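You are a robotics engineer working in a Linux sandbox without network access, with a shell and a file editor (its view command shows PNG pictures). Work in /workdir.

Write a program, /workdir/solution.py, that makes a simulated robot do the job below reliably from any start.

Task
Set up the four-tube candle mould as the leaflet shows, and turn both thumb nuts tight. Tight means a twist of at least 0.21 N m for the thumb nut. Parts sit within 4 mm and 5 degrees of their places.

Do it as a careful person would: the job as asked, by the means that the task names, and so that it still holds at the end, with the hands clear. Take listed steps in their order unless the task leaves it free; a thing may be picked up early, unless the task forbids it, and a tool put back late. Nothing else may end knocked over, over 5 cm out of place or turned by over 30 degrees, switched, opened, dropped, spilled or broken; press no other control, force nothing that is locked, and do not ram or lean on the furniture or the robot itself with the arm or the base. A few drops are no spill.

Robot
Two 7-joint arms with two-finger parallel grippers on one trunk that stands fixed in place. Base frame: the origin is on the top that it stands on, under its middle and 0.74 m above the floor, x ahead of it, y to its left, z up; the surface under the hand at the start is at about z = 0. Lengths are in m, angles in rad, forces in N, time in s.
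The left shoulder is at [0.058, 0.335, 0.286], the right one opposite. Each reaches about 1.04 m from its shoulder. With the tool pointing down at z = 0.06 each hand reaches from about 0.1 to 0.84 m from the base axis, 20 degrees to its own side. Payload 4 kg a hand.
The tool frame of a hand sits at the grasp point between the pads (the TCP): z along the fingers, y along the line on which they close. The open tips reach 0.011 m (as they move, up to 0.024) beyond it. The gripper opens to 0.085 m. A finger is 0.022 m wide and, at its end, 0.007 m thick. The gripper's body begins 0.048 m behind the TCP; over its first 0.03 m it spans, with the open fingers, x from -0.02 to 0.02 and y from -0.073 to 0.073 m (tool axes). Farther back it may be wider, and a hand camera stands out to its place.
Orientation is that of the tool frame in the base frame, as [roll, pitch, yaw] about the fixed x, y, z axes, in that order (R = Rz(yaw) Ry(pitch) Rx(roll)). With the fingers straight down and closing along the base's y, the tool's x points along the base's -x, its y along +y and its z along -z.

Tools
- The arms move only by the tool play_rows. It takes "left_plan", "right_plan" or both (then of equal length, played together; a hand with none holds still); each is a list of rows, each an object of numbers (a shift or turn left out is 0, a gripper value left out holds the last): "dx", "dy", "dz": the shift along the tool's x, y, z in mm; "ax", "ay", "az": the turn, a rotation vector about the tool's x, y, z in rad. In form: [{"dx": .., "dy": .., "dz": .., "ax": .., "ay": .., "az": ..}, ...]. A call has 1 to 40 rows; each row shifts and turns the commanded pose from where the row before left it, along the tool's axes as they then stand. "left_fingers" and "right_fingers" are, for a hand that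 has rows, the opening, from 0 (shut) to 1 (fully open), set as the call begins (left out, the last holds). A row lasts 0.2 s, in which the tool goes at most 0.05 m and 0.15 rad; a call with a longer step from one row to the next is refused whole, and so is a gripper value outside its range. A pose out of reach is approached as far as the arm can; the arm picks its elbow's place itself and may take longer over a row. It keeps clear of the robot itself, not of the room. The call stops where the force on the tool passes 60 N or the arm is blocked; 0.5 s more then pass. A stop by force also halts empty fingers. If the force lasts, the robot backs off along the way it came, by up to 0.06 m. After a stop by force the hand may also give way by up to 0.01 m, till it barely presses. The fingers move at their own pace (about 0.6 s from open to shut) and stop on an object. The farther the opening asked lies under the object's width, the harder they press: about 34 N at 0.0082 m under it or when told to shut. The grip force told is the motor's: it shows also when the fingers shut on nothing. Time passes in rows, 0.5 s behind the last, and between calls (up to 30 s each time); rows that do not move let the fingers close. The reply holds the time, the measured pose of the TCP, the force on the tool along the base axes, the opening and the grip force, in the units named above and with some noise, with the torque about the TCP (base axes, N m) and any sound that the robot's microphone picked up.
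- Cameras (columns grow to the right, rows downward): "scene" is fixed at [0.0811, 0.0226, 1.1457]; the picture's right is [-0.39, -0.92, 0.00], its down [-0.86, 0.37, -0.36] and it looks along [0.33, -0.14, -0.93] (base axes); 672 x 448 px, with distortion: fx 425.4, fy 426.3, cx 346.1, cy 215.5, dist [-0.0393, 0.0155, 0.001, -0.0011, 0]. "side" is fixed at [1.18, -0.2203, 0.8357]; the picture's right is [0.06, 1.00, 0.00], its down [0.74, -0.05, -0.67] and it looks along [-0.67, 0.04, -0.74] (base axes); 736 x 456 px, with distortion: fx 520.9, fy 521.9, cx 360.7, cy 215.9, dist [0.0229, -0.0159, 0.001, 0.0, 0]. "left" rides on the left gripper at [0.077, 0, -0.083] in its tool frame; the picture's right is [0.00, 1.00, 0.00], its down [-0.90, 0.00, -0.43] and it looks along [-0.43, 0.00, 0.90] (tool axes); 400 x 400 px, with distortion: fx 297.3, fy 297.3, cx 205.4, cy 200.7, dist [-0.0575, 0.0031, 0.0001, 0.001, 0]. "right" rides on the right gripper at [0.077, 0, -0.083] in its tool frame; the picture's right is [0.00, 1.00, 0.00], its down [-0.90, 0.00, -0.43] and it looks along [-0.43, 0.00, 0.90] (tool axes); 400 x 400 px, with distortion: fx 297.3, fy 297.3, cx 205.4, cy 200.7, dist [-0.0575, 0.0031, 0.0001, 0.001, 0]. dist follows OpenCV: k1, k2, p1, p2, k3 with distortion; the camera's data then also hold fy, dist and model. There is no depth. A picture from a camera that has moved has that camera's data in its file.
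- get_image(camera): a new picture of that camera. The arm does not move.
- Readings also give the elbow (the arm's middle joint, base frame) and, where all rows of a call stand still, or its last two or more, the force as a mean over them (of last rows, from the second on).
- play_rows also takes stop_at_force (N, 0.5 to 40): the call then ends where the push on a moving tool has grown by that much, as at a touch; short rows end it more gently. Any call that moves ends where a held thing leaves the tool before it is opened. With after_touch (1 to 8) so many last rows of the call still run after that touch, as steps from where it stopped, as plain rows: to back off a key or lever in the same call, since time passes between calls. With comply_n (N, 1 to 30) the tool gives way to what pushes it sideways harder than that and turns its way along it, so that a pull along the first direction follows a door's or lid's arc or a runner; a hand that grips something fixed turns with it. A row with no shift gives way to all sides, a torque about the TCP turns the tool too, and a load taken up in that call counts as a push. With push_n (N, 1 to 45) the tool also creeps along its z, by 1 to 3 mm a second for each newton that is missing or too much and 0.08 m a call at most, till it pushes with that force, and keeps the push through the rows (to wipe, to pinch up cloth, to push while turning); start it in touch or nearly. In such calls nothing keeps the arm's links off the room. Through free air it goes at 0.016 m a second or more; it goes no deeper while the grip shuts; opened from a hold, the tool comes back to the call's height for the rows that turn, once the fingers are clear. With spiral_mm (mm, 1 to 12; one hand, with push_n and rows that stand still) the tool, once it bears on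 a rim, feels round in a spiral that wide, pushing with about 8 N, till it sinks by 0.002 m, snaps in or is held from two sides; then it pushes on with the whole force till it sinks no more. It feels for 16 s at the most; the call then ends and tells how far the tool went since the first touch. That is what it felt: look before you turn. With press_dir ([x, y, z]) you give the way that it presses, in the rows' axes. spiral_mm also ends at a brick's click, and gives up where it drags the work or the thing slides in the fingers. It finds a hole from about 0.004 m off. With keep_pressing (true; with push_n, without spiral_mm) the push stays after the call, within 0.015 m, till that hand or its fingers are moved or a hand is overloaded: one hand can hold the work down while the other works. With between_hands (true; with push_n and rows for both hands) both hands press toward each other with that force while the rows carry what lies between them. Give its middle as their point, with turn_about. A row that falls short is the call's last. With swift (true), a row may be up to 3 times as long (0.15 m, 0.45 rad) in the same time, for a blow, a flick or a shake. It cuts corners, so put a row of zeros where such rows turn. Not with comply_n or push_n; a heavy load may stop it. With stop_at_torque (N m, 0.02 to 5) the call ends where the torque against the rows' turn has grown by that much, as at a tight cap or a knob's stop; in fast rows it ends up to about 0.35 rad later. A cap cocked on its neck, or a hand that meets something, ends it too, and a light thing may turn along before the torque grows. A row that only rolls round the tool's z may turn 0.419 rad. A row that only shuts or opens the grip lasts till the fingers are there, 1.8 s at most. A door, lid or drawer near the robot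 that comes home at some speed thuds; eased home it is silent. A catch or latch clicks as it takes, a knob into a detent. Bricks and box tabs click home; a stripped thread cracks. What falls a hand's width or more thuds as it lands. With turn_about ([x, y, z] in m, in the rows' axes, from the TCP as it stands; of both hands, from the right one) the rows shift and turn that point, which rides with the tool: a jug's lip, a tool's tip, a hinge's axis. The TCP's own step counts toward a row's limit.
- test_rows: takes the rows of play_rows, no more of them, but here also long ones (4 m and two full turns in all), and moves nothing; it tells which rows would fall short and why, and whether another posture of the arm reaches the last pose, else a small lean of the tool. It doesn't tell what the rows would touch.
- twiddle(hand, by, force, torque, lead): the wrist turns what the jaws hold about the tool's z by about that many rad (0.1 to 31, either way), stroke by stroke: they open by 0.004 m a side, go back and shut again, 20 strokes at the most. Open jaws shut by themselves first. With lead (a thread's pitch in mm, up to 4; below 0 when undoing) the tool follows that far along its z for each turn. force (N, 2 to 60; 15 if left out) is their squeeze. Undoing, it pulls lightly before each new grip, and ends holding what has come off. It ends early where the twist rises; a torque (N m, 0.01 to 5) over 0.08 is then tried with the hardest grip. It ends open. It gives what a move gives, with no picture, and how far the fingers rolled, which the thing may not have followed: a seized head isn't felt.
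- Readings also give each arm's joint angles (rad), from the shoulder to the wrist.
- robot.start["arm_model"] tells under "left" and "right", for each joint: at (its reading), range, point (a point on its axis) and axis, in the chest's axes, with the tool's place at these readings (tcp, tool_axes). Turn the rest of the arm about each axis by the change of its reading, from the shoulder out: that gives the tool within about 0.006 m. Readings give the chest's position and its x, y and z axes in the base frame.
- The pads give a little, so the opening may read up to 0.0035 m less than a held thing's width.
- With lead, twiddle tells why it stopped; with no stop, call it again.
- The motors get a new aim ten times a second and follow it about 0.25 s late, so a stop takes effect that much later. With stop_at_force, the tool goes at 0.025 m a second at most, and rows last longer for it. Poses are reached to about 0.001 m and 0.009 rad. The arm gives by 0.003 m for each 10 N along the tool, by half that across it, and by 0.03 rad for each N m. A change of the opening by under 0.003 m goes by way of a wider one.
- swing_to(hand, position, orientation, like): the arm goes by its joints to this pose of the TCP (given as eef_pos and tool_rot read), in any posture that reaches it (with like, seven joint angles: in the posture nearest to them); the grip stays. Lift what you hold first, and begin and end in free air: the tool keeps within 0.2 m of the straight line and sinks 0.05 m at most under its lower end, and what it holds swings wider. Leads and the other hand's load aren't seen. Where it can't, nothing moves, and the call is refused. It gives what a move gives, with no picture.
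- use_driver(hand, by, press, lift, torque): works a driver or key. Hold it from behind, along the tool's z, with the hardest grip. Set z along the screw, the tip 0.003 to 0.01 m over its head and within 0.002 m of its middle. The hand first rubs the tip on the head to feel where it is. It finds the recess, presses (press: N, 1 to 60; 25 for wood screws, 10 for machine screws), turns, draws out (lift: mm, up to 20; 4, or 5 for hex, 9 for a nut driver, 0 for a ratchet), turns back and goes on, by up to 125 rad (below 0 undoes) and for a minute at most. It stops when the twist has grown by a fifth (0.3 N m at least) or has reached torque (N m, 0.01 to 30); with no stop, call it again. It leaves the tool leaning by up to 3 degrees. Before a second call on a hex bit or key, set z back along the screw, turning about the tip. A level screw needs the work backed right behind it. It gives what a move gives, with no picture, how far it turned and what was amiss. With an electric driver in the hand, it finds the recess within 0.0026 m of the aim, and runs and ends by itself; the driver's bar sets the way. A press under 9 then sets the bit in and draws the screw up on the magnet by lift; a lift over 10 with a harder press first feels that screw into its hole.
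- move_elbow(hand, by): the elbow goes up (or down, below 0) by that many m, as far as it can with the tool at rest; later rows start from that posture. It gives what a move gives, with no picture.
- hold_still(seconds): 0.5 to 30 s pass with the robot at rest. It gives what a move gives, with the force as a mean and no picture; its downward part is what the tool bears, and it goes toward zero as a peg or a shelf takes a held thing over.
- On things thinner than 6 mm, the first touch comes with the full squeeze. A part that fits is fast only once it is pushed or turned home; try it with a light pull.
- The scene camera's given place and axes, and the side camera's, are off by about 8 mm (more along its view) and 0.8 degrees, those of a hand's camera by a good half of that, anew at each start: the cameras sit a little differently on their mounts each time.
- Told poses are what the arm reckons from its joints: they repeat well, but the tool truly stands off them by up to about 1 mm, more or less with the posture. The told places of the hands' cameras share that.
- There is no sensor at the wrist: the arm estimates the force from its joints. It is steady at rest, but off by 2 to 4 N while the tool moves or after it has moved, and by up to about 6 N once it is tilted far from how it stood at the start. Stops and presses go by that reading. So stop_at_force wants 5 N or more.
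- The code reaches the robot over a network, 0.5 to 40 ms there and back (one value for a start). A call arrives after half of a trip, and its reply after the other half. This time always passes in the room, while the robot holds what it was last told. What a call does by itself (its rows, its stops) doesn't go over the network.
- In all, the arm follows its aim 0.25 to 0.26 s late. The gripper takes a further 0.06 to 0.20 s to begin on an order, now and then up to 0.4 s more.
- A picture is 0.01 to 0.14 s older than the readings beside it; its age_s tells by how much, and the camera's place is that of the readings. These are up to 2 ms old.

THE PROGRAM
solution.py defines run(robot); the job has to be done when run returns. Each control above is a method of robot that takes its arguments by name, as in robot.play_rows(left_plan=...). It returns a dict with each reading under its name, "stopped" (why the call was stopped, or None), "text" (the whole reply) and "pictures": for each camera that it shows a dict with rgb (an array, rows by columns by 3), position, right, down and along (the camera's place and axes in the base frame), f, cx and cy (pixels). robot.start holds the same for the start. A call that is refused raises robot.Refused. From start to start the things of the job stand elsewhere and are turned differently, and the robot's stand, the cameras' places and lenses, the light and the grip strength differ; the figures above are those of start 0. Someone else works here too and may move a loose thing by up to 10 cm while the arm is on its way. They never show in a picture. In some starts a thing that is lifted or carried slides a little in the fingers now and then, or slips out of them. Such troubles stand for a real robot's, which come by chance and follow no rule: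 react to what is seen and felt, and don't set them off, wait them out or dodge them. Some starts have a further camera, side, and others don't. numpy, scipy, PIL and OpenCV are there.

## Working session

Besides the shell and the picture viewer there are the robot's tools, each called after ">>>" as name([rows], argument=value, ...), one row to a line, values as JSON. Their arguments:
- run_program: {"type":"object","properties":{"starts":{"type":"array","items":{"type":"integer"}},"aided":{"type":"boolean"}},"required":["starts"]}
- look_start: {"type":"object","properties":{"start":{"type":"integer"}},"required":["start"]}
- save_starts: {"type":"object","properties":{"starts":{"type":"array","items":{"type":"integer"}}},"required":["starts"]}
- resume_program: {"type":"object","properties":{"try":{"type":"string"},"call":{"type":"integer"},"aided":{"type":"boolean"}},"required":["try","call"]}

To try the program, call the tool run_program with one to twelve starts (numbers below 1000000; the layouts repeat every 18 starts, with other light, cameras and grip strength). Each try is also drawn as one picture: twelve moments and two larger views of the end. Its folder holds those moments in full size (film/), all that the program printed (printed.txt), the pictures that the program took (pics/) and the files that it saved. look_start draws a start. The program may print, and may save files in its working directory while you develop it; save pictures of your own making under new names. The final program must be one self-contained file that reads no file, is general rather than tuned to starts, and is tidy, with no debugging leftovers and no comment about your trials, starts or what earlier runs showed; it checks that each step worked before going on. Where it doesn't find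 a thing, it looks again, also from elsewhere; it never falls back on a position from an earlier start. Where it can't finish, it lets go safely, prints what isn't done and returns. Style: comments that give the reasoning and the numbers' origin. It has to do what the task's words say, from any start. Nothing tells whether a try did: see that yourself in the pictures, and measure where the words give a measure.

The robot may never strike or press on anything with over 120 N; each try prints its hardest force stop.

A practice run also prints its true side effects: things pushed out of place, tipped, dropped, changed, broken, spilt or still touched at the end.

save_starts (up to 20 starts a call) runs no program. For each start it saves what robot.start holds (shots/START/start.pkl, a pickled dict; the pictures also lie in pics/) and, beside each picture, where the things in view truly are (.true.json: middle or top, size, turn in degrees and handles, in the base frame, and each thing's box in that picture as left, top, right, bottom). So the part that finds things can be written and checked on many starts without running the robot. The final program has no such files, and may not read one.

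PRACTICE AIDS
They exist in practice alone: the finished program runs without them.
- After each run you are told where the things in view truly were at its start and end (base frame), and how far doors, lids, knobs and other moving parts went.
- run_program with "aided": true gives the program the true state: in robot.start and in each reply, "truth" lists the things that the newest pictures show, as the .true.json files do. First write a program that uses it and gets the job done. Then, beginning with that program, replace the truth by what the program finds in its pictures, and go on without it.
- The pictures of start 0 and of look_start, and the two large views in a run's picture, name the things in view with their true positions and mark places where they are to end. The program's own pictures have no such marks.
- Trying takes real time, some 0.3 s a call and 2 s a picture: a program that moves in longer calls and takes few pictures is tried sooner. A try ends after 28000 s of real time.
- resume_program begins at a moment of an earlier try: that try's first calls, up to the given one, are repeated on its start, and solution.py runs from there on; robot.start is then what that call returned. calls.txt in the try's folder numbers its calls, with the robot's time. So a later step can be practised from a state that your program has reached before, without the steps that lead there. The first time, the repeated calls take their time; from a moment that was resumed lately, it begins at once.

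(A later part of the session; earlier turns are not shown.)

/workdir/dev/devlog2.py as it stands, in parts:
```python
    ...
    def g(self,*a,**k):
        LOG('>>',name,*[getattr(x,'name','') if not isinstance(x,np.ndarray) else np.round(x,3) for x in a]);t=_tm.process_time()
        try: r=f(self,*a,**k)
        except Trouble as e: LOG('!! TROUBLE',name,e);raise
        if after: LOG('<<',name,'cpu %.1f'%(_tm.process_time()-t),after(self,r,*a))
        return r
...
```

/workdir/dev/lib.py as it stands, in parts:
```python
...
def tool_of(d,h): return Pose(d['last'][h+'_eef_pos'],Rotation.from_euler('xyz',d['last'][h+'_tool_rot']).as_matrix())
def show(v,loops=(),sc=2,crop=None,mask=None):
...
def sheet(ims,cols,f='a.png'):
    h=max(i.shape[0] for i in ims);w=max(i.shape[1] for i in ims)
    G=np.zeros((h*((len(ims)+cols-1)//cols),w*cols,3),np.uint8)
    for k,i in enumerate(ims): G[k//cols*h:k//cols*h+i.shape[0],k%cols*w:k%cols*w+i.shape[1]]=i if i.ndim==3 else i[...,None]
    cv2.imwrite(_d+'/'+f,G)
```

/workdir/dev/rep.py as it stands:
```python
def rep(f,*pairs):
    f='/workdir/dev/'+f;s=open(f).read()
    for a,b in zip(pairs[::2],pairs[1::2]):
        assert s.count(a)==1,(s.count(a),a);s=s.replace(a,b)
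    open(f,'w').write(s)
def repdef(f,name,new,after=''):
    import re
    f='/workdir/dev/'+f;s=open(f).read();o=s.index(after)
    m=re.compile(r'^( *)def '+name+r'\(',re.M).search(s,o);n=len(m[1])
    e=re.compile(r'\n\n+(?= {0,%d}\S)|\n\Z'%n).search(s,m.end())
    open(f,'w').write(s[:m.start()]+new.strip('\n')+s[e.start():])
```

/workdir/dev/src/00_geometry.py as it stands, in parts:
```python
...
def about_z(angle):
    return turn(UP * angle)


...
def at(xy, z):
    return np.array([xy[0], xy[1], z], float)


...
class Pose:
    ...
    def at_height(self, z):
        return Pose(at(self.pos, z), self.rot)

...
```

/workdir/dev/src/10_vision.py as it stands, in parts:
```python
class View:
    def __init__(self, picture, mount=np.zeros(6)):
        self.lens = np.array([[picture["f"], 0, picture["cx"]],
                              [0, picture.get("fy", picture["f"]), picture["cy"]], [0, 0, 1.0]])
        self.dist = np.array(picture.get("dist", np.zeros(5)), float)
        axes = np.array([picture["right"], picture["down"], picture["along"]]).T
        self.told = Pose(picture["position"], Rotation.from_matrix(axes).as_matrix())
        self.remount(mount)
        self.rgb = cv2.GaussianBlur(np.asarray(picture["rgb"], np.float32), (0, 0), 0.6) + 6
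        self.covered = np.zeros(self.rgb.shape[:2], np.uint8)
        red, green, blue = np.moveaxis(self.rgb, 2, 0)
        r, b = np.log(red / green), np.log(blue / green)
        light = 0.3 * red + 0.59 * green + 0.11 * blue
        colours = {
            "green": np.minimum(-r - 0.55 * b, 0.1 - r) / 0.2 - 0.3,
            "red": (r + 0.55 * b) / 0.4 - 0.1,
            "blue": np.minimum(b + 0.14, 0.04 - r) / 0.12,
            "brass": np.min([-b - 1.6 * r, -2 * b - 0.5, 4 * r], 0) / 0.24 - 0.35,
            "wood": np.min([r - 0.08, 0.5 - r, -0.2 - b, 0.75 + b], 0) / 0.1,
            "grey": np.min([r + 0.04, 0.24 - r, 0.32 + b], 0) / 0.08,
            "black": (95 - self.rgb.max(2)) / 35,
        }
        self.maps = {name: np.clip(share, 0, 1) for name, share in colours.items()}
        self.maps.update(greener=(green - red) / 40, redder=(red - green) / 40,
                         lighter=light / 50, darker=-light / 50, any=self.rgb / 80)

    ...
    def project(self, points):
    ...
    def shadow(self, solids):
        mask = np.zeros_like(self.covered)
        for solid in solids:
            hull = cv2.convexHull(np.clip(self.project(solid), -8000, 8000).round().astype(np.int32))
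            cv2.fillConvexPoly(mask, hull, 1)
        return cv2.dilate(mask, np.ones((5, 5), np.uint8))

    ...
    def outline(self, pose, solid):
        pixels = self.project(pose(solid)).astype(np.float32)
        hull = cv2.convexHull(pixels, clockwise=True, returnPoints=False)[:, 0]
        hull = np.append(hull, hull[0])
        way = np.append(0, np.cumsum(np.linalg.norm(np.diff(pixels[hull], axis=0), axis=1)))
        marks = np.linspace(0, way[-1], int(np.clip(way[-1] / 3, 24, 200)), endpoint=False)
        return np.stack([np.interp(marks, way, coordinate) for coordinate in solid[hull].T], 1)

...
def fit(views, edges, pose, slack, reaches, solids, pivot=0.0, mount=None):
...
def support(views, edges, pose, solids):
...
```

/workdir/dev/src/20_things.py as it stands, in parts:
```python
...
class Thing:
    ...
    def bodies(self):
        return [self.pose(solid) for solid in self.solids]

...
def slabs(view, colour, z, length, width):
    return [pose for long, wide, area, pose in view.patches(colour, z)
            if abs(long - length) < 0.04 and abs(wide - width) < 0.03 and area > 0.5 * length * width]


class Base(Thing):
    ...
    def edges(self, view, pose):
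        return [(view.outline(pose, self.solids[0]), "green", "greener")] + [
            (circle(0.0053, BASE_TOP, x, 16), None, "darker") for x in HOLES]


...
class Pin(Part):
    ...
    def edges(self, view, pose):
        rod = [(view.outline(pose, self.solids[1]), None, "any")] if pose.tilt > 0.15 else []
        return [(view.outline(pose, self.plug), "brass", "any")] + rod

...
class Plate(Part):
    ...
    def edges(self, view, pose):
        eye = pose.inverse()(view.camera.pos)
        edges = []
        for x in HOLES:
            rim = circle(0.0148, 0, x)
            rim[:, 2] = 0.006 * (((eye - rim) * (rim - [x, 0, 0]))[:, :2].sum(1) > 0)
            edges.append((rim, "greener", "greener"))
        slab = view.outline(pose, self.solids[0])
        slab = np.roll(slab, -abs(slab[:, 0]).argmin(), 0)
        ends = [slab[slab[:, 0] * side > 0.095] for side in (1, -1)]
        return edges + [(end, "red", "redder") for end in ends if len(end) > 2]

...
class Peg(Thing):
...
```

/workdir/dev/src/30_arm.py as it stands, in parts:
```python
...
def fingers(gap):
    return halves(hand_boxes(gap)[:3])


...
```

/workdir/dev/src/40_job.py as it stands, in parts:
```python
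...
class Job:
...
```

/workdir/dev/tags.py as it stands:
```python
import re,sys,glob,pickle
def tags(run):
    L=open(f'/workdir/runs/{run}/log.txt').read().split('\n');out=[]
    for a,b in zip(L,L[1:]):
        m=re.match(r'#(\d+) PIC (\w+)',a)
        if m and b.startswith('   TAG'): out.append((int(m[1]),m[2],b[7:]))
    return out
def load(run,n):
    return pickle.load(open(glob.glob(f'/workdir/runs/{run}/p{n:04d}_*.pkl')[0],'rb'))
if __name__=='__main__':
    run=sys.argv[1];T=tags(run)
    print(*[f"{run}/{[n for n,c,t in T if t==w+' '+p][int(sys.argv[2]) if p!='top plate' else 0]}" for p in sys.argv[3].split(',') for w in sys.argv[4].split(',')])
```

>>> run_program(starts=[0,10,103,122], aided=true)

```text
start 0: the program ran to its end; ended at 95 s after 36 calls; force stops 0; side effects: none; picture: runs/014_start0/film.png
truly, at the start (base frame, m): mould base middle [0.501, 0.004, 0.082], turned 31.0 degrees; wick pin middle [0.762, -0.145, 0.083], turned 131.0 degrees; mould tube middle [0.827, -0.22, 0.069], turned 131.0 degrees; wick pin middle [0.712, -0.188, 0.083], turned 131.0 degrees; mould tube middle [0.777, -0.263, 0.069], turned 131.0 degrees; wick pin middle [0.662, -0.231, 0.083], turned 131.0 degrees; mould tube middle [0.727, -0.306, 0.069], turned 131.0 degrees; wick pin middle [0.612, -0.274, 0.083], turned 131.0 degrees; mould tube middle [0.677, -0.349, 0.069], turned 131.0 degrees; top plate middle [0.284, 0.18, 0.03], turned -144.0 degrees; spacer sleeve middle [0.206, 0.247, 0.068], turned 126.0 degrees; spacer sleeve middle [0.149, 0.206, 0.068], turned 126.0 degrees; thumb nut middle [0.33, 0.315, 0.017], turned 170.0 degrees; thumb nut middle [0.502, 0.174, 0.008], turned 146.0 degrees; stock carton middle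 [0.077, -0.789, 0.311], turned 136.0 degrees; pan board middle [0.246, 0.233, 0.012], turned 126.0 degrees
truly, at the end (base frame, m): mould base middle [0.501, 0.004, 0.082], turned 31.0 degrees; wick pin middle [0.762, -0.145, 0.083], turned 131.0 degrees; mould tube middle [0.827, -0.22, 0.069], turned 131.0 degrees; wick pin middle [0.712, -0.188, 0.083], turned 131.0 degrees; mould tube middle [0.777, -0.263, 0.069], turned 131.0 degrees; wick pin middle [0.662, -0.231, 0.083], turned 131.0 degrees; mould tube middle [0.727, -0.306, 0.069], turned 131.0 degrees; wick pin middle [0.612, -0.274, 0.083], turned 131.0 degrees; mould tube middle [0.677, -0.349, 0.069], turned 131.0 degrees; top plate middle [0.284, 0.18, 0.03], turned -144.0 degrees; spacer sleeve middle [0.206, 0.247, 0.068], turned 126.0 degrees; spacer sleeve middle [0.149, 0.206, 0.068], turned 126.0 degrees; thumb nut middle [0.33, 0.315, 0.017], turned 170.0 degrees; thumb nut middle [0.502, 0.174, 0.008], turned 146.0 degrees; pan board middle [0.246, 0.233, 0.012], turned 126.0 degrees; mould leaflet middle [0.294, -0.239, 0.133], turned 143.0 degrees
Stopped: the left hand's pictures of the base do not agree.

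start 10: the program ran to its end; ended at 98 s after 36 calls; force stops 0; side effects: none; picture: runs/014_start10/film.png
truly, at the start (base frame, m): mould base middle [0.406, 0.033, 0.082], turned 35.0 degrees; wick pin middle [0.732, -0.129, 0.083], turned 136.0 degrees; mould tube middle [0.804, -0.198, 0.069], turned 136.0 degrees; wick pin middle [0.687, -0.177, 0.083], turned 136.0 degrees; mould tube middle [0.759, -0.246, 0.069], turned 136.0 degrees; wick pin middle [0.641, -0.224, 0.083], turned 136.0 degrees; mould tube middle [0.713, -0.294, 0.069], turned 136.0 degrees; wick pin middle [0.595, -0.272, 0.083], turned 136.0 degrees; mould tube middle [0.667, -0.341, 0.069], turned 136.0 degrees; top plate middle [0.28, 0.168, 0.03], turned -140.0 degrees; spacer sleeve middle [0.197, 0.228, 0.068], turned 130.0 degrees; spacer sleeve middle [0.143, 0.183, 0.068], turned 130.0 degrees; thumb nut middle [0.22, 0.308, 0.017], turned 79.0 degrees; thumb nut middle [0.156, 0.291, 0.017], turned 68.0 degrees; mould leaflet middle [0.281, -0.244, 0.133], turned 134.0 degrees; pan board middle [0.238, 0.218, 0.012], turned 130.0 degrees
truly, at the end (base frame, m): mould base middle [0.406, 0.033, 0.082], turned 35.0 degrees; wick pin middle [0.732, -0.129, 0.083], turned 136.0 degrees; mould tube middle [0.804, -0.198, 0.069], turned 136.0 degrees; wick pin middle [0.687, -0.177, 0.083], turned 136.0 degrees; mould tube middle [0.759, -0.246, 0.069], turned 136.0 degrees; wick pin middle [0.641, -0.224, 0.083], turned 136.0 degrees; mould tube middle [0.713, -0.294, 0.069], turned 136.0 degrees; wick pin middle [0.595, -0.272, 0.083], turned 136.0 degrees; mould tube middle [0.667, -0.341, 0.069], turned 136.0 degrees; top plate middle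 [0.28, 0.168, 0.03], turned -140.0 degrees; spacer sleeve middle [0.197, 0.228, 0.068], turned 130.0 degrees; spacer sleeve middle [0.143, 0.183, 0.068], turned 130.0 degrees; thumb nut middle [0.22, 0.308, 0.017], turned 79.0 degrees; thumb nut middle [0.156, 0.291, 0.017], turned 68.0 degrees; pan board middle [0.238, 0.218, 0.012], turned 130.0 degrees; mould leaflet middle [0.281, -0.244, 0.133], turned 134.0 degrees
Stopped: the left hand's pictures of the base do not agree.

start 103: the program ran to its end; ended at 127 s after 48 calls; force stops 0; side effects: none; picture: runs/014_start103/film.png
truly, at the start (base frame, m): mould base middle [0.479, 0.008, 0.082], turned 111.0 degrees; wick pin middle [0.768, -0.155, 0.083], turned 136.0 degrees; mould tube middle [0.839, -0.225, 0.069], turned 136.0 degrees; wick pin middle [0.722, -0.202, 0.083], turned 136.0 degrees; mould tube middle [0.794, -0.272, 0.069], turned 136.0 degrees; wick pin middle [0.676, -0.25, 0.083], turned 136.0 degrees; mould tube middle [0.748, -0.319, 0.069], turned 136.0 degrees; wick pin middle [0.63, -0.297, 0.083], turned 136.0 degrees; mould tube middle [0.702, -0.367, 0.069], turned 136.0 degrees; top plate middle [0.31, 0.197, 0.03], turned -137.0 degrees; spacer sleeve middle [0.223, 0.253, 0.068], turned 133.0 degrees; spacer sleeve middle [0.172, 0.204, 0.068], turned 133.0 degrees; thumb nut middle [0.121, 0.041, 0.008], turned -24.0 degrees; thumb nut middle [0.278, 0.407, 0.017], turned 95.0 degrees; mould leaflet middle [0.27, -0.206, 0.133], turned 134.0 degrees; pan board middle [0.265, 0.244, 0.012], turned 133.0 degrees
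truly, at the end (base frame, m): mould base middle [0.479, 0.008, 0.082], turned 111.0 degrees; wick pin middle [0.768, -0.155, 0.083], turned 136.0 degrees; mould tube middle [0.839, -0.225, 0.069], turned 136.0 degrees; wick pin middle [0.722, -0.202, 0.083], turned 136.0 degrees; mould tube middle [0.794, -0.272, 0.069], turned 136.0 degrees; wick pin middle [0.676, -0.25, 0.083], turned 136.0 degrees; mould tube middle [0.748, -0.319, 0.069], turned 136.0 degrees; wick pin middle [0.63, -0.297, 0.083], turned 136.0 degrees; mould tube middle [0.702, -0.367, 0.069], turned 136.0 degrees; top plate middle [0.31, 0.197, 0.03], turned -137.0 degrees; spacer sleeve middle [0.223, 0.253, 0.068], turned 133.0 degrees; spacer sleeve middle [0.172, 0.204, 0.068], turned 133.0 degrees; thumb nut middle [0.121, 0.041, 0.008], turned -24.0 degrees; thumb nut middle [0.278, 0.407, 0.017], turned 95.0 degrees; mould leaflet middle [0.27, -0.206, 0.133], turned 134.0 degrees; pan board middle [0.265, 0.244, 0.012], turned 133.0 degrees
Stopped: the right hand's pictures of the base do not agree.

start 122: the program ran to its end; ended at 127 s after 47 calls; force stops 0; side effects: none; picture: runs/014_start122/film.png
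truly, at the start (base frame, m): mould base middle [0.448, -0.02, 0.082], turned 117.0 degrees; wick pin middle [0.741, -0.111, 0.083], turned 144.0 degrees; mould tube middle [0.822, -0.17, 0.069], turned 144.0 degrees; wick pin middle [0.703, -0.165, 0.083], turned 144.0 degrees; mould tube middle [0.784, -0.223, 0.069], turned 144.0 degrees; wick pin middle [0.664, -0.219, 0.083], turned 144.0 degrees; mould tube middle [0.745, -0.277, 0.069], turned 144.0 degrees; wick pin middle [0.625, -0.272, 0.083], turned 144.0 degrees; mould tube middle [0.707, -0.331, 0.069], turned 144.0 degrees; top plate middle [0.308, 0.207, 0.03], turned -139.0 degrees; spacer sleeve middle [0.224, 0.266, 0.068], turned 131.0 degrees; spacer sleeve middle [0.171, 0.221, 0.068], turned 131.0 degrees; thumb nut middle [0.626, 0.02, 0.008], turned -58.0 degrees; thumb nut middle [0.206, 0.309, 0.017], turned 6.0 degrees; stock carton middle [0.077, -0.789, 0.311], turned 136.0 degrees; pan board middle [0.266, 0.256, 0.012], turned 131.0 degrees
truly, at the end (base frame, m): mould base middle [0.448, -0.02, 0.082], turned 117.0 degrees; wick pin middle [0.741, -0.111, 0.083], turned 144.0 degrees; mould tube middle [0.822, -0.17, 0.069], turned 144.0 degrees; wick pin middle [0.703, -0.165, 0.083], turned 144.0 degrees; mould tube middle [0.784, -0.223, 0.069], turned 144.0 degrees; wick pin middle [0.664, -0.219, 0.083], turned 144.0 degrees; mould tube middle [0.745, -0.277, 0.069], turned 144.0 degrees; wick pin middle [0.625, -0.272, 0.083], turned 144.0 degrees; mould tube middle [0.707, -0.331, 0.069], turned 144.0 degrees; top plate middle [0.308, 0.207, 0.03], turned -139.0 degrees; spacer sleeve middle [0.224, 0.266, 0.068], turned 131.0 degrees; spacer sleeve middle [0.171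, 0.221, 0.068], turned 131.0 degrees; thumb nut middle [0.626, 0.02, 0.008], turned -58.0 degrees; thumb nut middle [0.206, 0.309, 0.017], turned 6.0 degrees; mould leaflet middle [0.264, -0.225, 0.133], turned 141.0 degrees; pan board middle [0.266, 0.256, 0.012], turned 131.0 degrees
Stopped: the right hand's pictures of the base do not agree.
```

```bash
cd /workdir/dev && cat >> lib.py <<'E'
class FakeRobot:
    Refused=ValueError
    def __init__(s): s.start=pickle.load(open('/workdir/shots/0/start.pkl','rb'))
def pics(run,h=None): return sorted((int(os.path.basename(f)[1:5]),f.split('_')[-1][:-4]) for f in glob.glob(f'/workdir/runs/{run}/p*_{h or "*"}.pkl'))
def state(run,n):
    F=sorted(glob.glob(f'/workdir/runs/{run}/s????.pkl'));F=[f for k,f in enumerate(F) if int(f[-8:-4])<=n or k<2]
    return pickle.load(open(F[-1],'rb')) if F else None
def hview(run,n,cal=True):
    h=dict(pics(run))[n];d=load(run,n);s=state(run,n) if cal else None
    v=View(d['pic'],s['mounts'][h=='right'] if s else np.zeros(6));v.tool=tool_of(d,h);v.truth=d['truth'];v.gap=d['last'][h+'_finger_gap']
    v.covered=v.shadow([v.tool(b) for b in fingers(v.gap)]);return v
def tpose(t): return Pose(at(t['centre'],t['foot_top_z'][0]),about_z(np.radians(t['yaw'])))
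def job_at(run,n):
    j=Job(FakeRobot());s=state(run,n)
    for a,m in zip(j.arms,s['mounts']): a.mount=m
    j.base=Base(Pose(*s['base']));j.arm=j.arms[s['arm']];j.space.free=np.unpackbits(s['free'])[:j.space.free.size].reshape(j.space.SHAPE)>0
    for k,p,r,i in s['parts']:
        q=globals()[k](Pose(p,r));q.seat=None if i is None else q.seats[i];j.parts.append(q)
    j.pegs=[Peg(Pose(p)) for p in s['pegs']];return j
E
cat > t13.py <<'E'
from lib import *
ims=[]
for run,h in(('014_start0','left'),('014_start10','left'),('014_start103','right'),('014_start122','right')):
    V=[hview(run,n,False) for n,_ in pics(run,h)[:5]]
    b=Base(slabs(V[0],'green',.017,.28,.08)[0].at_height(0));m=np.zeros(6);S=b.bodies()[1:]
    p=fit(V,b.edges,b.pose,[0.01, 0.01, 0, 0, 0, 0.05] + [0.005] * 3 + [0.01] * 3,(18, 12, 8, 5, 5, 3, 3, 2, 1.5),S,mount=m)
    print(run,m*1e3,[round(support([v],b.edges,p,S),2) for v in V])
    if len(ims)<10: ims+=[show(v,[p(v.outline(p,b.solids[0]))[::3]],.75) for v in V]
sheet(ims,5)
E
OMP_NUM_THREADS=1 python3 t13.py
```

```text
014_start0 [  2.34  -0.55  -1.87 -10.76  -4.99   4.33] [np.float64(0.98), np.float64(0.98), np.float64(0.5), np.float64(0.99), np.float64(0.64)]
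014_start10 [ 3.17 -3.82  4.24 -3.59 -6.73 -1.02] [np.float64(0.98), np.float64(0.99), np.float64(0.52), np.float64(0.99), np.float64(0.99)]
014_start103 [ 1.52 -1.38 -4.59 -3.5   0.64 -3.14] [np.float64(0.99), np.float64(0.99), np.float64(0.56), np.float64(0.99), np.float64(0.99)]
014_start122 [-1.34  6.32  5.25  4.71 -0.04 -5.35] [np.float64(0.74), np.float64(0.82), np.float64(0.48), np.float64(0.88), np.float64(0.81)]
```

View /workdir/dev/a.png

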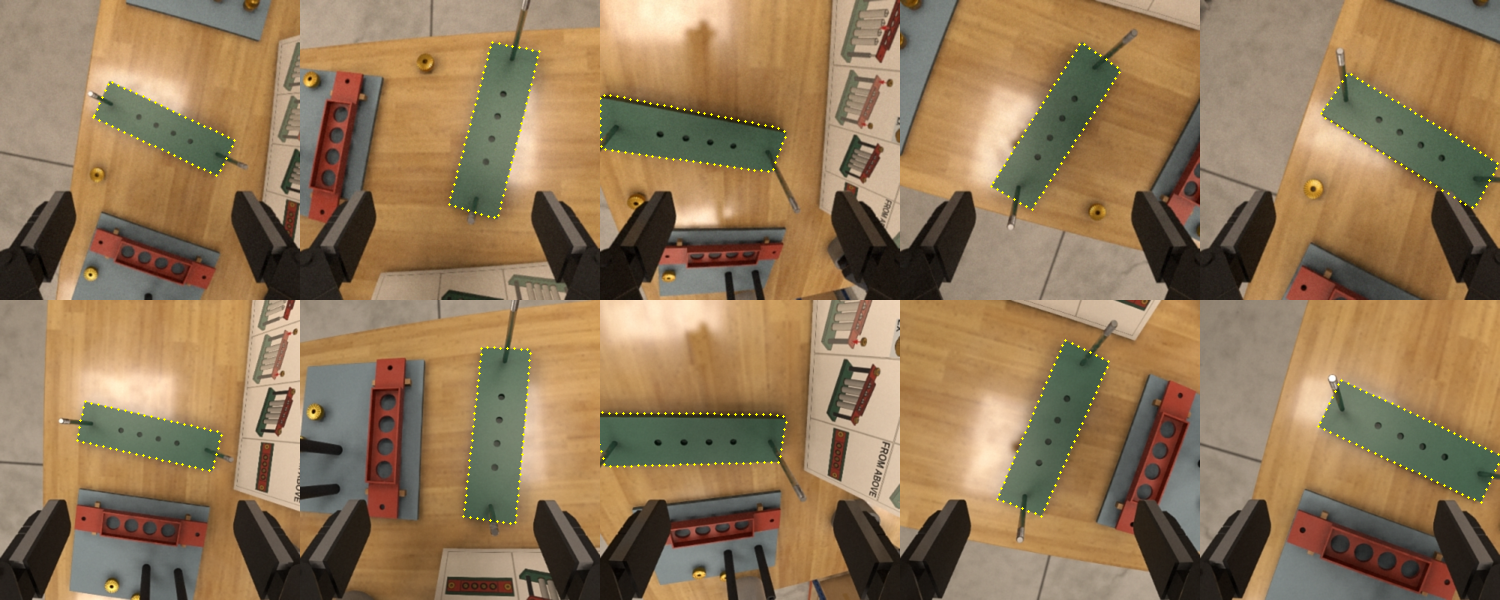

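```bash
cd /workdir/dev && python3 - <<'E'
from rep import *
rep('src/10_vision.py','''        self.maps.update(greener=(green - red) / 40, redder=(red - green) / 40,
''','''        redder = (red - 1.25 * green) / 40
        self.maps.update(greener=(0.8 * green - red) / 40, redder=redder, unred=-redder,
''')
rep('src/20_things.py','"green", "greener")] + [','"greener", "greener")] + [','(rim, "greener", "greener")','(rim, "unred", "unred")')
rep('t13.py',"[round(support([v],b.edges,p,S),2) for v in V])","np.array([support([v],b.edges,p,S) for v in V]),np.array([fit([v],b.edges,p,[.01,.01,0,0,0,.05],(2,1.5),S).pos-p.pos for v in V]).std(0)*1e3)")
E
OMP_NUM_THREADS=1 python3 t13.py; ./build
```

```text
014_start0 [  2.    -1.01  -1.38 -11.89  -3.89   4.1 ] [1.   1.   0.99 1.   0.99] [0.22 0.12 0.  ]
014_start10 [ 3.46 -4.02  4.44 -4.12 -7.36 -1.35] [1. 1. 1. 1. 1.] [0.2  0.15 0.  ]
014_start103 [ 2.01 -1.78 -4.47 -4.34 -0.57 -2.96] [1. 1. 1. 1. 1.] [0.12 0.17 0.  ]
014_start122 [-0.94  5.88  5.27  3.76 -1.18 -3.97] [1.   1.   0.99 1.   0.97] [0.16 0.19 0.  ]
```

>>> run_program(starts=[0,10,122], aided=true)

```text
start 0: the program ran to its end; ended at 479 s after 291 calls; force stops 0; side effects: none; picture: runs/015_start0/film.png
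truly, at the start (base frame, m): mould base middle [0.501, 0.004, 0.082], turned 31.0 degrees; wick pin middle [0.762, -0.145, 0.083], turned 131.0 degrees; mould tube middle [0.827, -0.22, 0.069], turned 131.0 degrees; wick pin middle [0.712, -0.188, 0.083], turned 131.0 degrees; mould tube middle [0.777, -0.263, 0.069], turned 131.0 degrees; wick pin middle [0.662, -0.231, 0.083], turned 131.0 degrees; mould tube middle [0.727, -0.306, 0.069], turned 131.0 degrees; wick pin middle [0.612, -0.274, 0.083], turned 131.0 degrees; mould tube middle [0.677, -0.349, 0.069], turned 131.0 degrees; top plate middle [0.284, 0.18, 0.03], turned -144.0 degrees; spacer sleeve middle [0.206, 0.247, 0.068], turned 126.0 degrees; spacer sleeve middle [0.149, 0.206, 0.068], turned 126.0 degrees; thumb nut middle [0.33, 0.315, 0.017], turned 170.0 degrees; thumb nut middle [0.502, 0.174, 0.008], turned 146.0 degrees; stock carton middle [0.077, -0.789, 0.311], turned 136.0 degrees; pan board middle [0.246, 0.233, 0.012], turned 126.0 degrees
truly, at the end (base frame, m): mould base middle [0.501, 0.004, 0.082], turned 31.0 degrees; wick pin middle [0.517, 0.014, 0.081], turned 137.0 degrees; mould tube middle [0.517, 0.014, 0.083], turned 162.0 degrees; wick pin middle [0.485, -0.006, 0.081], turned 138.0 degrees; mould tube middle [0.453, -0.026, 0.083], turned 139.0 degrees; wick pin middle [0.452, -0.025, 0.081], turned 139.0 degrees; mould tube middle [0.485, -0.007, 0.083], turned 161.0 degrees; wick pin middle [0.551, 0.033, 0.081], turned 162.0 degrees; mould tube middle [0.677, -0.349, 0.069], turned 131.0 degrees; top plate middle [0.284, 0.18, 0.03], turned -144.0 degrees; spacer sleeve middle [0.206, 0.247, 0.068], turned 126.0 degrees; spacer sleeve middle [0.149, 0.206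, 0.068], turned 126.0 degrees; thumb nut middle [0.33, 0.315, 0.017], turned 170.0 degrees; thumb nut middle [0.502, 0.174, 0.008], turned 146.0 degrees; mould leaflet middle [0.294, -0.239, 0.133], turned 143.0 degrees; tube board middle [0.726, -0.255, 0.012], turned 131.0 degrees
Looking again: the wick pin is not between the fingers.
Looking again: the tube cannot be taken as it lies.
Looking again: the tube cannot be taken as it lies.
Looking again: the tube cannot be taken as it lies.
Looking again: the tube is not where it was seen.
Looking again: the tube cannot be taken as it lies.
Looking again: the tube does not sit in its place.
Looking again: the tube cannot be taken as it lies.
Looking again: the tube cannot be taken as it lies.
Stopped: too many attempts at a tube.

start 10: the program ran to its end; ended at 352 s after 192 calls; force stops 0; side effects: none; picture: runs/015_start10/film.png
truly, at the start (base frame, m): mould base middle [0.406, 0.033, 0.082], turned 35.0 degrees; wick pin middle [0.732, -0.129, 0.083], turned 136.0 degrees; mould tube middle [0.804, -0.198, 0.069], turned 136.0 degrees; wick pin middle [0.687, -0.177, 0.083], turned 136.0 degrees; mould tube middle [0.759, -0.246, 0.069], turned 136.0 degrees; wick pin middle [0.641, -0.224, 0.083], turned 136.0 degrees; mould tube middle [0.713, -0.294, 0.069], turned 136.0 degrees; wick pin middle [0.595, -0.272, 0.083], turned 136.0 degrees; mould tube middle [0.667, -0.341, 0.069], turned 136.0 degrees; top plate middle [0.28, 0.168, 0.03], turned -140.0 degrees; spacer sleeve middle [0.197, 0.228, 0.068], turned 130.0 degrees; spacer sleeve middle [0.143, 0.183, 0.068], turned 130.0 degrees; thumb nut middle [0.22, 0.308, 0.017], turned 79.0 degrees; thumb nut middle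 [0.156, 0.291, 0.017], turned 68.0 degrees; mould leaflet middle [0.281, -0.244, 0.133], turned 134.0 degrees; pan board middle [0.238, 0.218, 0.012], turned 130.0 degrees
truly, at the end (base frame, m): mould base middle [0.406, 0.033, 0.082], turned 35.0 degrees; wick pin middle [0.391, 0.021, 0.081], turned 55.0 degrees; mould tube middle [0.804, -0.198, 0.069], turned 136.0 degrees; wick pin middle [0.359, -0.001, 0.081], turned 37.0 degrees; mould tube middle [0.759, -0.246, 0.069], turned 136.0 degrees; wick pin middle [0.637, -0.028, 0.008], turned 121.0 degrees; mould tube middle [0.713, -0.294, 0.069], turned 136.0 degrees; wick pin middle [0.452, 0.065, 0.081], turned 171.0 degrees; mould tube middle [0.667, -0.341, 0.069], turned 136.0 degrees; top plate middle [0.28, 0.168, 0.03], turned -140.0 degrees; spacer sleeve middle [0.197, 0.228, 0.068], turned 130.0 degrees; spacer sleeve middle [0.143, 0.183, 0.068], turned 130.0 degrees; thumb nut middle [0.22, 0.308, 0.017], turned 79.0 degrees; thumb nut middle [0.156, 0.291, 0.017], turned 68.0 degrees; tube board middle [0.707, -0.242, 0.012], turned 136.0 degrees
Looking again: the wick pin is not between the fingers.
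Looking again: the wick pin is not between the fingers.
Looking again: the wick pin cannot be taken as it lies.
Looking again: the wick pin cannot be taken as it lies.
Looking again: the wick pin cannot be taken as it lies.
Looking again: the wick pin cannot be taken as it lies.
Looking again: the wick pin cannot be taken as it lies.
Stopped: too many attempts at a wick pin.

start 122: the program ran to its end; ended at 204 s after 105 calls; force stops 0; side effects: none; picture: runs/015_start122/film.png
truly, at the start (base frame, m): mould base middle [0.448, -0.02, 0.082], turned 117.0 degrees; wick pin middle [0.741, -0.111, 0.083], turned 144.0 degrees; mould tube middle [0.822, -0.17, 0.069], turned 144.0 degrees; wick pin middle [0.703, -0.165, 0.083], turned 144.0 degrees; mould tube middle [0.784, -0.223, 0.069], turned 144.0 degrees; wick pin middle [0.664, -0.219, 0.083], turned 144.0 degrees; mould tube middle [0.745, -0.277, 0.069], turned 144.0 degrees; wick pin middle [0.625, -0.272, 0.083], turned 144.0 degrees; mould tube middle [0.707, -0.331, 0.069], turned 144.0 degrees; top plate middle [0.308, 0.207, 0.03], turned -139.0 degrees; spacer sleeve middle [0.224, 0.266, 0.068], turned 131.0 degrees; spacer sleeve middle [0.171, 0.221, 0.068], turned 131.0 degrees; thumb nut middle [0.626, 0.02, 0.008], turned -58.0 degrees; thumb nut middle [0.206, 0.309, 0.017], turned 6.0 degrees; stock carton middle [0.077, -0.789, 0.311], turned 136.0 degrees; pan board middle [0.266, 0.256, 0.012], turned 131.0 degrees
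truly, at the end (base frame, m): mould base middle [0.448, -0.02, 0.082], turned 117.0 degrees; wick pin middle [0.741, -0.111, 0.083], turned 144.0 degrees; mould tube middle [0.822, -0.17, 0.069], turned 144.0 degrees; wick pin middle [0.422, 0.031, 0.081], turned 82.0 degrees; mould tube middle [0.784, -0.223, 0.069], turned 144.0 degrees; wick pin middle [0.44, -0.003, 0.081], turned 126.0 degrees; mould tube middle [0.745, -0.277, 0.069], turned 144.0 degrees; wick pin middle [0.625, -0.272, 0.083], turned 144.0 degrees; mould tube middle [0.707, -0.331, 0.069], turned 144.0 degrees; top plate middle [0.308, 0.207, 0.03], turned -139.0 degrees; spacer sleeve middle [0.224, 0.266, 0.068], turned 131.0 degrees; spacer sleeve middle [0.171, 0.221, 0.068], turned 131.0 degrees; thumb nut middle [0.626, 0.02, 0.008], turned -58.0 degrees; thumb nut middle [0.206, 0.309, 0.017], turned 6.0 degrees; mould leaflet middle [0.264, -0.225, 0.133], turned 141.0 degrees; tube board middle [0.732, -0.227, 0.012], turned 144.0 degrees
Looking again: the wick pin does not sit in its place.
Stopped: the left arm refused a move (it found no way there; nothing moved).
```

```bash
cd /workdir && cat > dev/fl <<'E'
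#!/bin/bash
grep -v '^#' /workdir/runs/$1/log.txt | sed 's/  */ /g; s/\[ /[/g' | cut -c1-${2:-150}
E
chmod +x dev/fl; dev/fl 015_start122 | head -64; dev/lg 015_start122 200 | tail -8
```

```text
>> calibrate left
<< calibrate cpu 0.3 (array([3.5, -0.6, -3.5, 1.7, -5.4, -2.7]), 'err [1. 0.1 -0. ] ttilt 0.0 dyaw -0.23', '')
>> calibrate right
<< calibrate cpu 0.3 (array([-0.7, 5.4, 5.2, 1.9, -1.3, -4.7]), 'err [-0.8 0.7 0. ] ttilt 0.0 dyaw -0.16', '')
>> hints 
<< hints cpu 0.0 [[0.24, 0.27, 0.02], [0.73, -0.24, 0.02], [0.62, 0.01, 0.02]]
>> survey [0.238 0.273 0.015]
 FIT admit tube q 0.00 at [356.5 139.3 4.5] d [0. 0. 0.] tilt 0.0 err [-465.5 309.3 -4.5] ttilt 0.0
 FIT admit tube q 0.00 at [292. 452.8 4.5] d [0. 0. 0.] tilt 0.0 err [-530. 622.8 -4.5] ttilt 0.0
 FIT admit tube q 0.47 at [170.5 221.8 4.5] d [0. 0. 0.] tilt 0.0 err [-613.5 444.8 -4.5] ttilt 0.0
 FIT admit tube q 0.00 at [67. 226.3 4.5] d [0. 0. 0.] tilt 0.0 err [-678. 503.3 -4.5] ttilt 0.0
 FIT admit tube q 0.47 at [223. 265.3 4.5] d [0. 0. 0.] tilt 0.0 err [-599. 435.3 -4.5] ttilt 0.0
 FIT admit tube q 0.41 at [337.5 426.9 18. ] d [0. 0. 0.] tilt 90.0 err [-527. 639.3 -51. ] ttilt 0.0
 FIT admit tube q 0.42 at [78.6 443.4 18. ] d [0. 0. 0.] tilt 90.0 err [-701. 655.8 -51. ] ttilt 0.0
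 FIT admit tube q 0.03 at [153.5 517. 18. ] d [0. 0. 0.] tilt 90.0 err [-728. 694.8 -51. ] ttilt 0.0
 FIT admit tube q 0.27 at [499.5 266.4 18. ] d [0. 0. 0.] tilt 90.0 err [-365. 478.8 -51. ] ttilt 0.0
 FIT admit spacer sleeve q 0.74 at [169. 220.3 4.9] d [-0. -1.5 0.4] tilt 0.4 err [-1.7 -0.5 -4.6] ttilt 0.0
 FIT admit spacer sleeve q 0.61 at [222.7 267. 5. ] d [4.2 -1.3 0.5] tilt 0.1 err [-1.1 1. -4.5] ttilt 0.0
 FIT admit spacer sleeve q 0.20 at [-65. 8.8 14. ] d [0. 0. 0.] tilt 90.0 err [-177.5 -212.2 -54. ] ttilt 0.0
 FIT admit spacer sleeve q 0.24 at [-39.5 8.8 14. ] d [0. 0. 0.] tilt 90.0 err [-152. -212.2 -54. ] ttilt 0.0
 FIT admit spacer sleeve q 0.24 at [-90.5 8.8 14. ] d [0. 0. 0.] tilt 90.0 err [-203. -212.2 -54. ] ttilt 0.0
 FIT admit top plate q 1.00 at [307.6 207.4 18.9] d [-0.3 1. -0.1] tilt 0.0 err [-0.4 0.4 -2.1] ttilt 0.0 dyaw -0.04
 FIT admit top plate q 1.00 at [307.6 207.4 18.9] d [-0.6 0.4 -0.1] tilt 0.0 err [-0.4 0.4 -2.1] ttilt 0.0 dyaw -0.04
 FIT admit thumb nut q 0.94 at [204.5 310. 5.6] d [0.9 -0.4 1.1] tilt 0.0 err [-1.5 1. -3.9] ttilt 0.0
 FIT admit wick pin q 1.00 at [204.4 309.8 6.8] d [-0.2 -0.2 3. ] tilt 0.0 err [-536.6 420.8 -4.2] ttilt 0.0
<< survey cpu 1.2 
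 spacer sleeve [169. 220. 5.] tilt 0 q 0.74 err [-1.7 -0.5 -4.6] ttilt 0.0
 spacer sleeve [223. 267. 5.] tilt 0 q 0.61 err [-1.1 1. -4.5] ttilt 0.0
 top plate [308. 207. 19.] tilt 0 q 1.00 err [-0.4 0.4 -2.1] ttilt 0.0 dyaw -0.04
 thumb nut [204. 310. 6.] tilt 0 q 0.94 err [-1.5 1. -3.9] ttilt 0.0
>> survey [0.729 -0.242 0.015]
 FIT admit tube q 0.81 at [801.3 -180.8 7.6] d [-21.8 -12.7 3.1] tilt 12.3 err [-9.7 -4.3 -2.8] ttilt 0.0
 FIT admit tube q 0.00 at [784.1 -222.2 4.5] d [0. 0. 0.] tilt 0.0 err [0.1 0.8 -4.5] ttilt 0.0
 FIT admit tube q 0.72 at [706.5 -322.6 5.2] d [0.3 9. 0.7] tilt 3.9 err [-0.5 4.3 -3.9] ttilt 0.0
 FIT admit tube q 0.69 at [740.2 -260.1 4.9] d [-4.9 16. 0.4] tilt 8.0 err [-2.3 8.8 -4.7] ttilt 0.0
 FIT admit tube q 0.00 at [916.1 -214.7 4.5] d [0. 0. 0.] tilt 0.0 err [94.1 -44.7 -4.5] ttilt 0.0
 FIT admit tube q 0.00 at [882.7 -467.1 18. ] d [0. 0. 0.] tilt 90.0 err [180.1 -147.7 -51. ] ttilt 0.0
 FIT admit tube q 0.02 at [856.7 -464. 18. ] d [0. 0. 0.] tilt 90.0 err [209.1 -125.2 -51. ] ttilt 0.0
 FIT admit tube q 0.47 at [963.1 -197.1 18. ] d [0. 0. 0.] tilt 90.0 err [98.6 15.3 -51. ] ttilt 0.0
 FIT admit tube q 0.04 at [728.6 16.3 18. ] d [0. 0. 0.] tilt 90.0 err [-33.4 186.3 -51. ] ttilt 0.0
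 FIT admit thumb nut q 0.29 at [662.6 -217.7 4.5] d [0. 0. 0.] tilt 0.0 err [36.6 -237.7 4. ] ttilt 0.0
 FIT admit thumb nut q 0.29 at [701.6 -163.7 4.5] d [0. 0. 0.] tilt 0.0 err [75.6 -183.7 4. ] ttilt 0.0
 FIT admit thumb nut q 0.33 at [623.6 -271.7 4.5] d [0. 0. 0.] tilt 0.0 err [-2.4 -291.7 4. ] ttilt 0.0
 FIT admit thumb nut q 0.93 at [624.2 22.9 -2.7] d [-2.5 6.6 -7.2] tilt 0.0 err [-1.8 2.9 -3.2] ttilt 0.0
 FIT admit wick pin q 0.96 at [663.4 -217.4 8.3] d [0.5 0.1 5. ] tilt 0.0 err [-0.6 1.6 -2.7] ttilt 0.0
 FIT admit wick pin q 0.50 at [622.9 -271.7 -0. ] d [0. 0. 0.] tilt 0.0 err [-2.1 0.3 -11. ] ttilt 0.0
 FIT admit wick pin q 0.92 at [701.9 -163.9 10.1] d [0.9 -0.5 4.7] tilt 0.0 err [-1.1 1.1 -0.9] ttilt 0.0
<< survey cpu 1.1 
 spacer sleeve [169. 220. 5.] tilt 0 q 0.74 err [-1.7 -0.5 -4.6] ttilt 0.0
 spacer sleeve [223. 267. 5.] tilt 0 q 0.61 err [-1.1 1. -4.5] ttilt 0.0
 top plate [308. 207. 19.] tilt 0 q 1.00 err [-0.4 0.4 -2.1] ttilt 0.0 dyaw -0.04
 thumb nut [204. 310. 6.] tilt 0 q 0.94 err [-1.5 1. -3.9] ttilt 0.0
 tube [801. -181. 8.] tilt 12 q 0.81 err [-9.7 -4.3 -2.8] ttilt 0.0
 tube [706. -323. 5.] tilt 4 q 0.72 err [-0.5 4.3 -3.9] ttilt 0.0
 tube [740. -260. 5.] tilt 8 q 0.69 err [-2.3 8.8 -4.7] ttilt 0.0
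 thumb nut [624. 23. -3.] tilt 0 q 0.93 err [-1.8 2.9 -3.2] ttilt 0.0
 wick pin [663. -217. 8.] tilt 0 q 0.96 err [-0.6 1.6 -2.7] ttilt 0.0
 wick pin [702. -164. 10.] tilt 0 q 0.92 err [-1.1 1.1 -0.9] ttilt 0.0
>> plan wick pin 
<< plan cpu 0.1 ('right', 'pick tilt 0.40 yaw 0.39 put tilt 0.40 yaw -0.71')
>> install wick pin 
>> fetch right wick pin 
 FIT fetch wick pin q 0.86 at [701.8 -163.9 11. ] d [-0.2 -0. 0.9] tilt 0.0 err [-1.2 1.1 0. ] ttilt 0.0
 FIT fetch wick pin q 0.84 at [702.2 -164. 12.7] d [0.5 -0.1 1.7] tilt 0.0 err [-0.8 1. 1.7] ttilt 0.0
 tube [ 707. -326. 4.] tilt 3 q 0.78 err [-0.2 2.5 -5.3] ttilt 0.0
 tube [ 742. -263. 4.] tilt 7 q 0.64 err [-1.4 7.6 -5.3] ttilt 0.0
 thumb nut [625. 21. 0.] tilt 0 q 0.87 err [-0.8 1.3 -0. ] ttilt 0.0
>> survey [ 0.05 -0.067 0.015]
#102 [199] swing r {} p [ 576.9 -445.8 360. ] r [-3.138 -0.002 -0.218] F [1. 1.8 0.4] g 84.8 0.0 q [ 0.01 0.56 0.49 0.97 -0.26 1.66 0.17]
#103 [204] swing l {} p [124.4 -24.6 347.3] r [ 2.907 -0.34 -1.511] F [-0.3 0.4 -1.8] g 85.3 0.1 q [ 1.05 -0.05 -0.04 1.87 -0.39 1.14 0.6 ]
#105 swing_to REFUSED it found no way there; nothing moved
!! TROUBLE survey the left arm refused a move (it found no way there; nothing moved)
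```

```bash
cd /workdir/dev && cat >> lib.py <<'E'
KIND={'wick pin':Pin,'mould tube':Tube,'spacer sleeve':Spacer,'top plate':Plate,'thumb nut':Nut,'mould base':Base}
def surveys(run):
    import re
    out=[];cur=None
    for l in open(f'/workdir/runs/{run}/log.txt'):
        if l.startswith('>> survey'): cur=(np.array(re.findall(r'-?\d+\.\d*',l)[:3],float),[])
        elif l.startswith('<< survey'):
            if len(cur[1])>=2: out.append(cur)
            cur=None
        elif cur and 'PIC' in l: cur[1].append(int(l.split()[0][1:]))
    return out
def truths(v): return [KIND[t['name']](tpose(t)) for t in v.truth if t['name'] in KIND and t['tilt']<5]
def overlay(v,things,sc=2,crop=None,st=2):
    L=[np.vstack([t.pose(e[0])[::st] for e in t.edges(v,t.pose)]) for t in things]
    return show(v,[np.vstack(L)] if L else [],sc,crop)
E
cat > t14.py <<'E'
from lib import *
run='015_start122';S=surveys(run);ims=[]
for p,N in S[:2]:
    for n in N:
        v=hview(run,n);ims.append(overlay(v,truths(v),3,(v.project(at(p,.05)),120),3))
sheet(ims,2)
E
OMP_NUM_THREADS=1 python3 t14.py
```

```text
(no output)
```

View /workdir/dev/a.png

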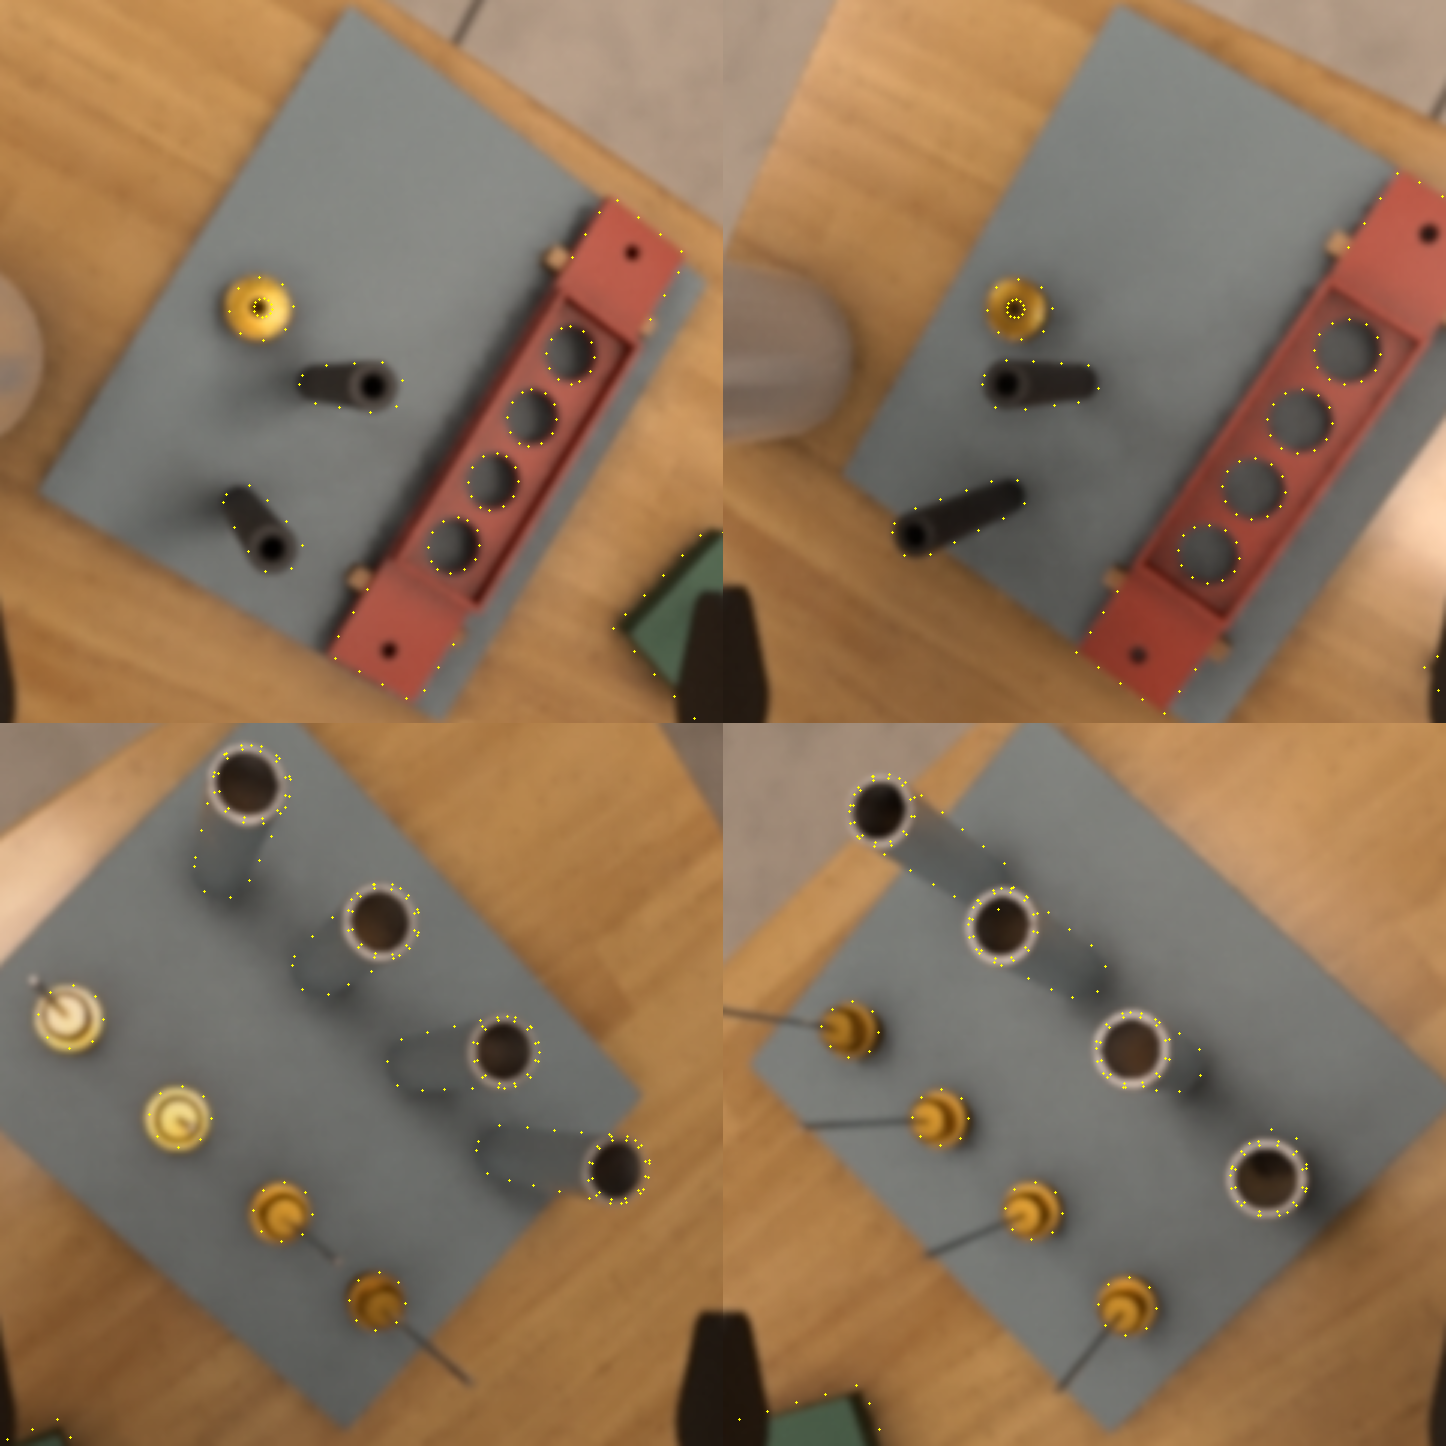

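```bash
cd /workdir/dev && cat > t15.py <<'E'
from lib import *
ims=[];W=[]
def chroma(v): r,g,b=np.moveaxis(v.rgb,2,0);return np.log(r/g),np.log(b/g),g
for f in sorted(glob.glob('../shots/*/start.pkl'),key=lambda f:int(f.split('/')[2])):
    s=pickle.load(open(f,'rb'));v=View(s['pictures']['left']);r,b,g=chroma(v)
    w=(r-b>.42)&(r<.5)&(b>-.9)&(g>70);bl=(r-b<.08)&(r+b>-.28)&(g>70);bl=cv2.erode(bl.astype(np.uint8),np.ones((9,9)))>0
    W.append([np.median(x[m]) if m.sum()>300 else np.nan for m in(w,bl) for x in(r,b,g)])
    ims.append(cv2.resize(show(v,sc=1),(150,150),interpolation=cv2.INTER_AREA))
W=np.array(W);print(np.nanpercentile(W,[0,10,50,90,100],axis=0));print(np.nanpercentile(W[:,3:5]-W[:,:2],[0,10,50,90,100],axis=0))
sheet(ims,10)
for h in('left','right'):
  for n,_ in pics('015_start122',h)[:9]:
    v=hview('015_start122',n);r,b,g=chroma(v);w=(r-b>.42)&(r<.5)&(b>-.9)&(g>70);print(np.array([np.median(x[w]) for x in(r,b)]),int(np.median(g[w])),end=' ')
  print()
E
OMP_NUM_THREADS=1 python3 t15.py
```

```text
[[  0.19  -0.47 114.8   -0.13  -0.03  92.84]
 [  0.2   -0.46 125.79  -0.11  -0.02 104.14]
 [  0.24  -0.44 135.91  -0.08   0.01 122.98]
 [  0.27  -0.41 148.7   -0.05   0.04 133.9 ]
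 [  0.28  -0.4  165.48  -0.03   0.06 141.48]]
[[-0.33  0.43]
 [-0.33  0.43]
 [-0.32  0.45]
 [-0.31  0.45]
 [-0.3   0.46]]
[ 0.2 -0.4] 145 [ 0.2  -0.41] 134 [ 0.21 -0.41] 132 [ 0.2  -0.41] 147 [ 0.2  -0.42] 140 [ 0.21 -0.41] 122 
[ 0.3  -0.48] 144 [ 0.31 -0.5 ] 131 [ 0.31 -0.49] 131 [ 0.31 -0.48] 142 [ 0.31 -0.49] 133 [ 0.32 -0.5 ] 129 [ 0.32 -0.49] 124 [ 0.32 -0.52] 117 [ 0.31 -0.49] 130 
```

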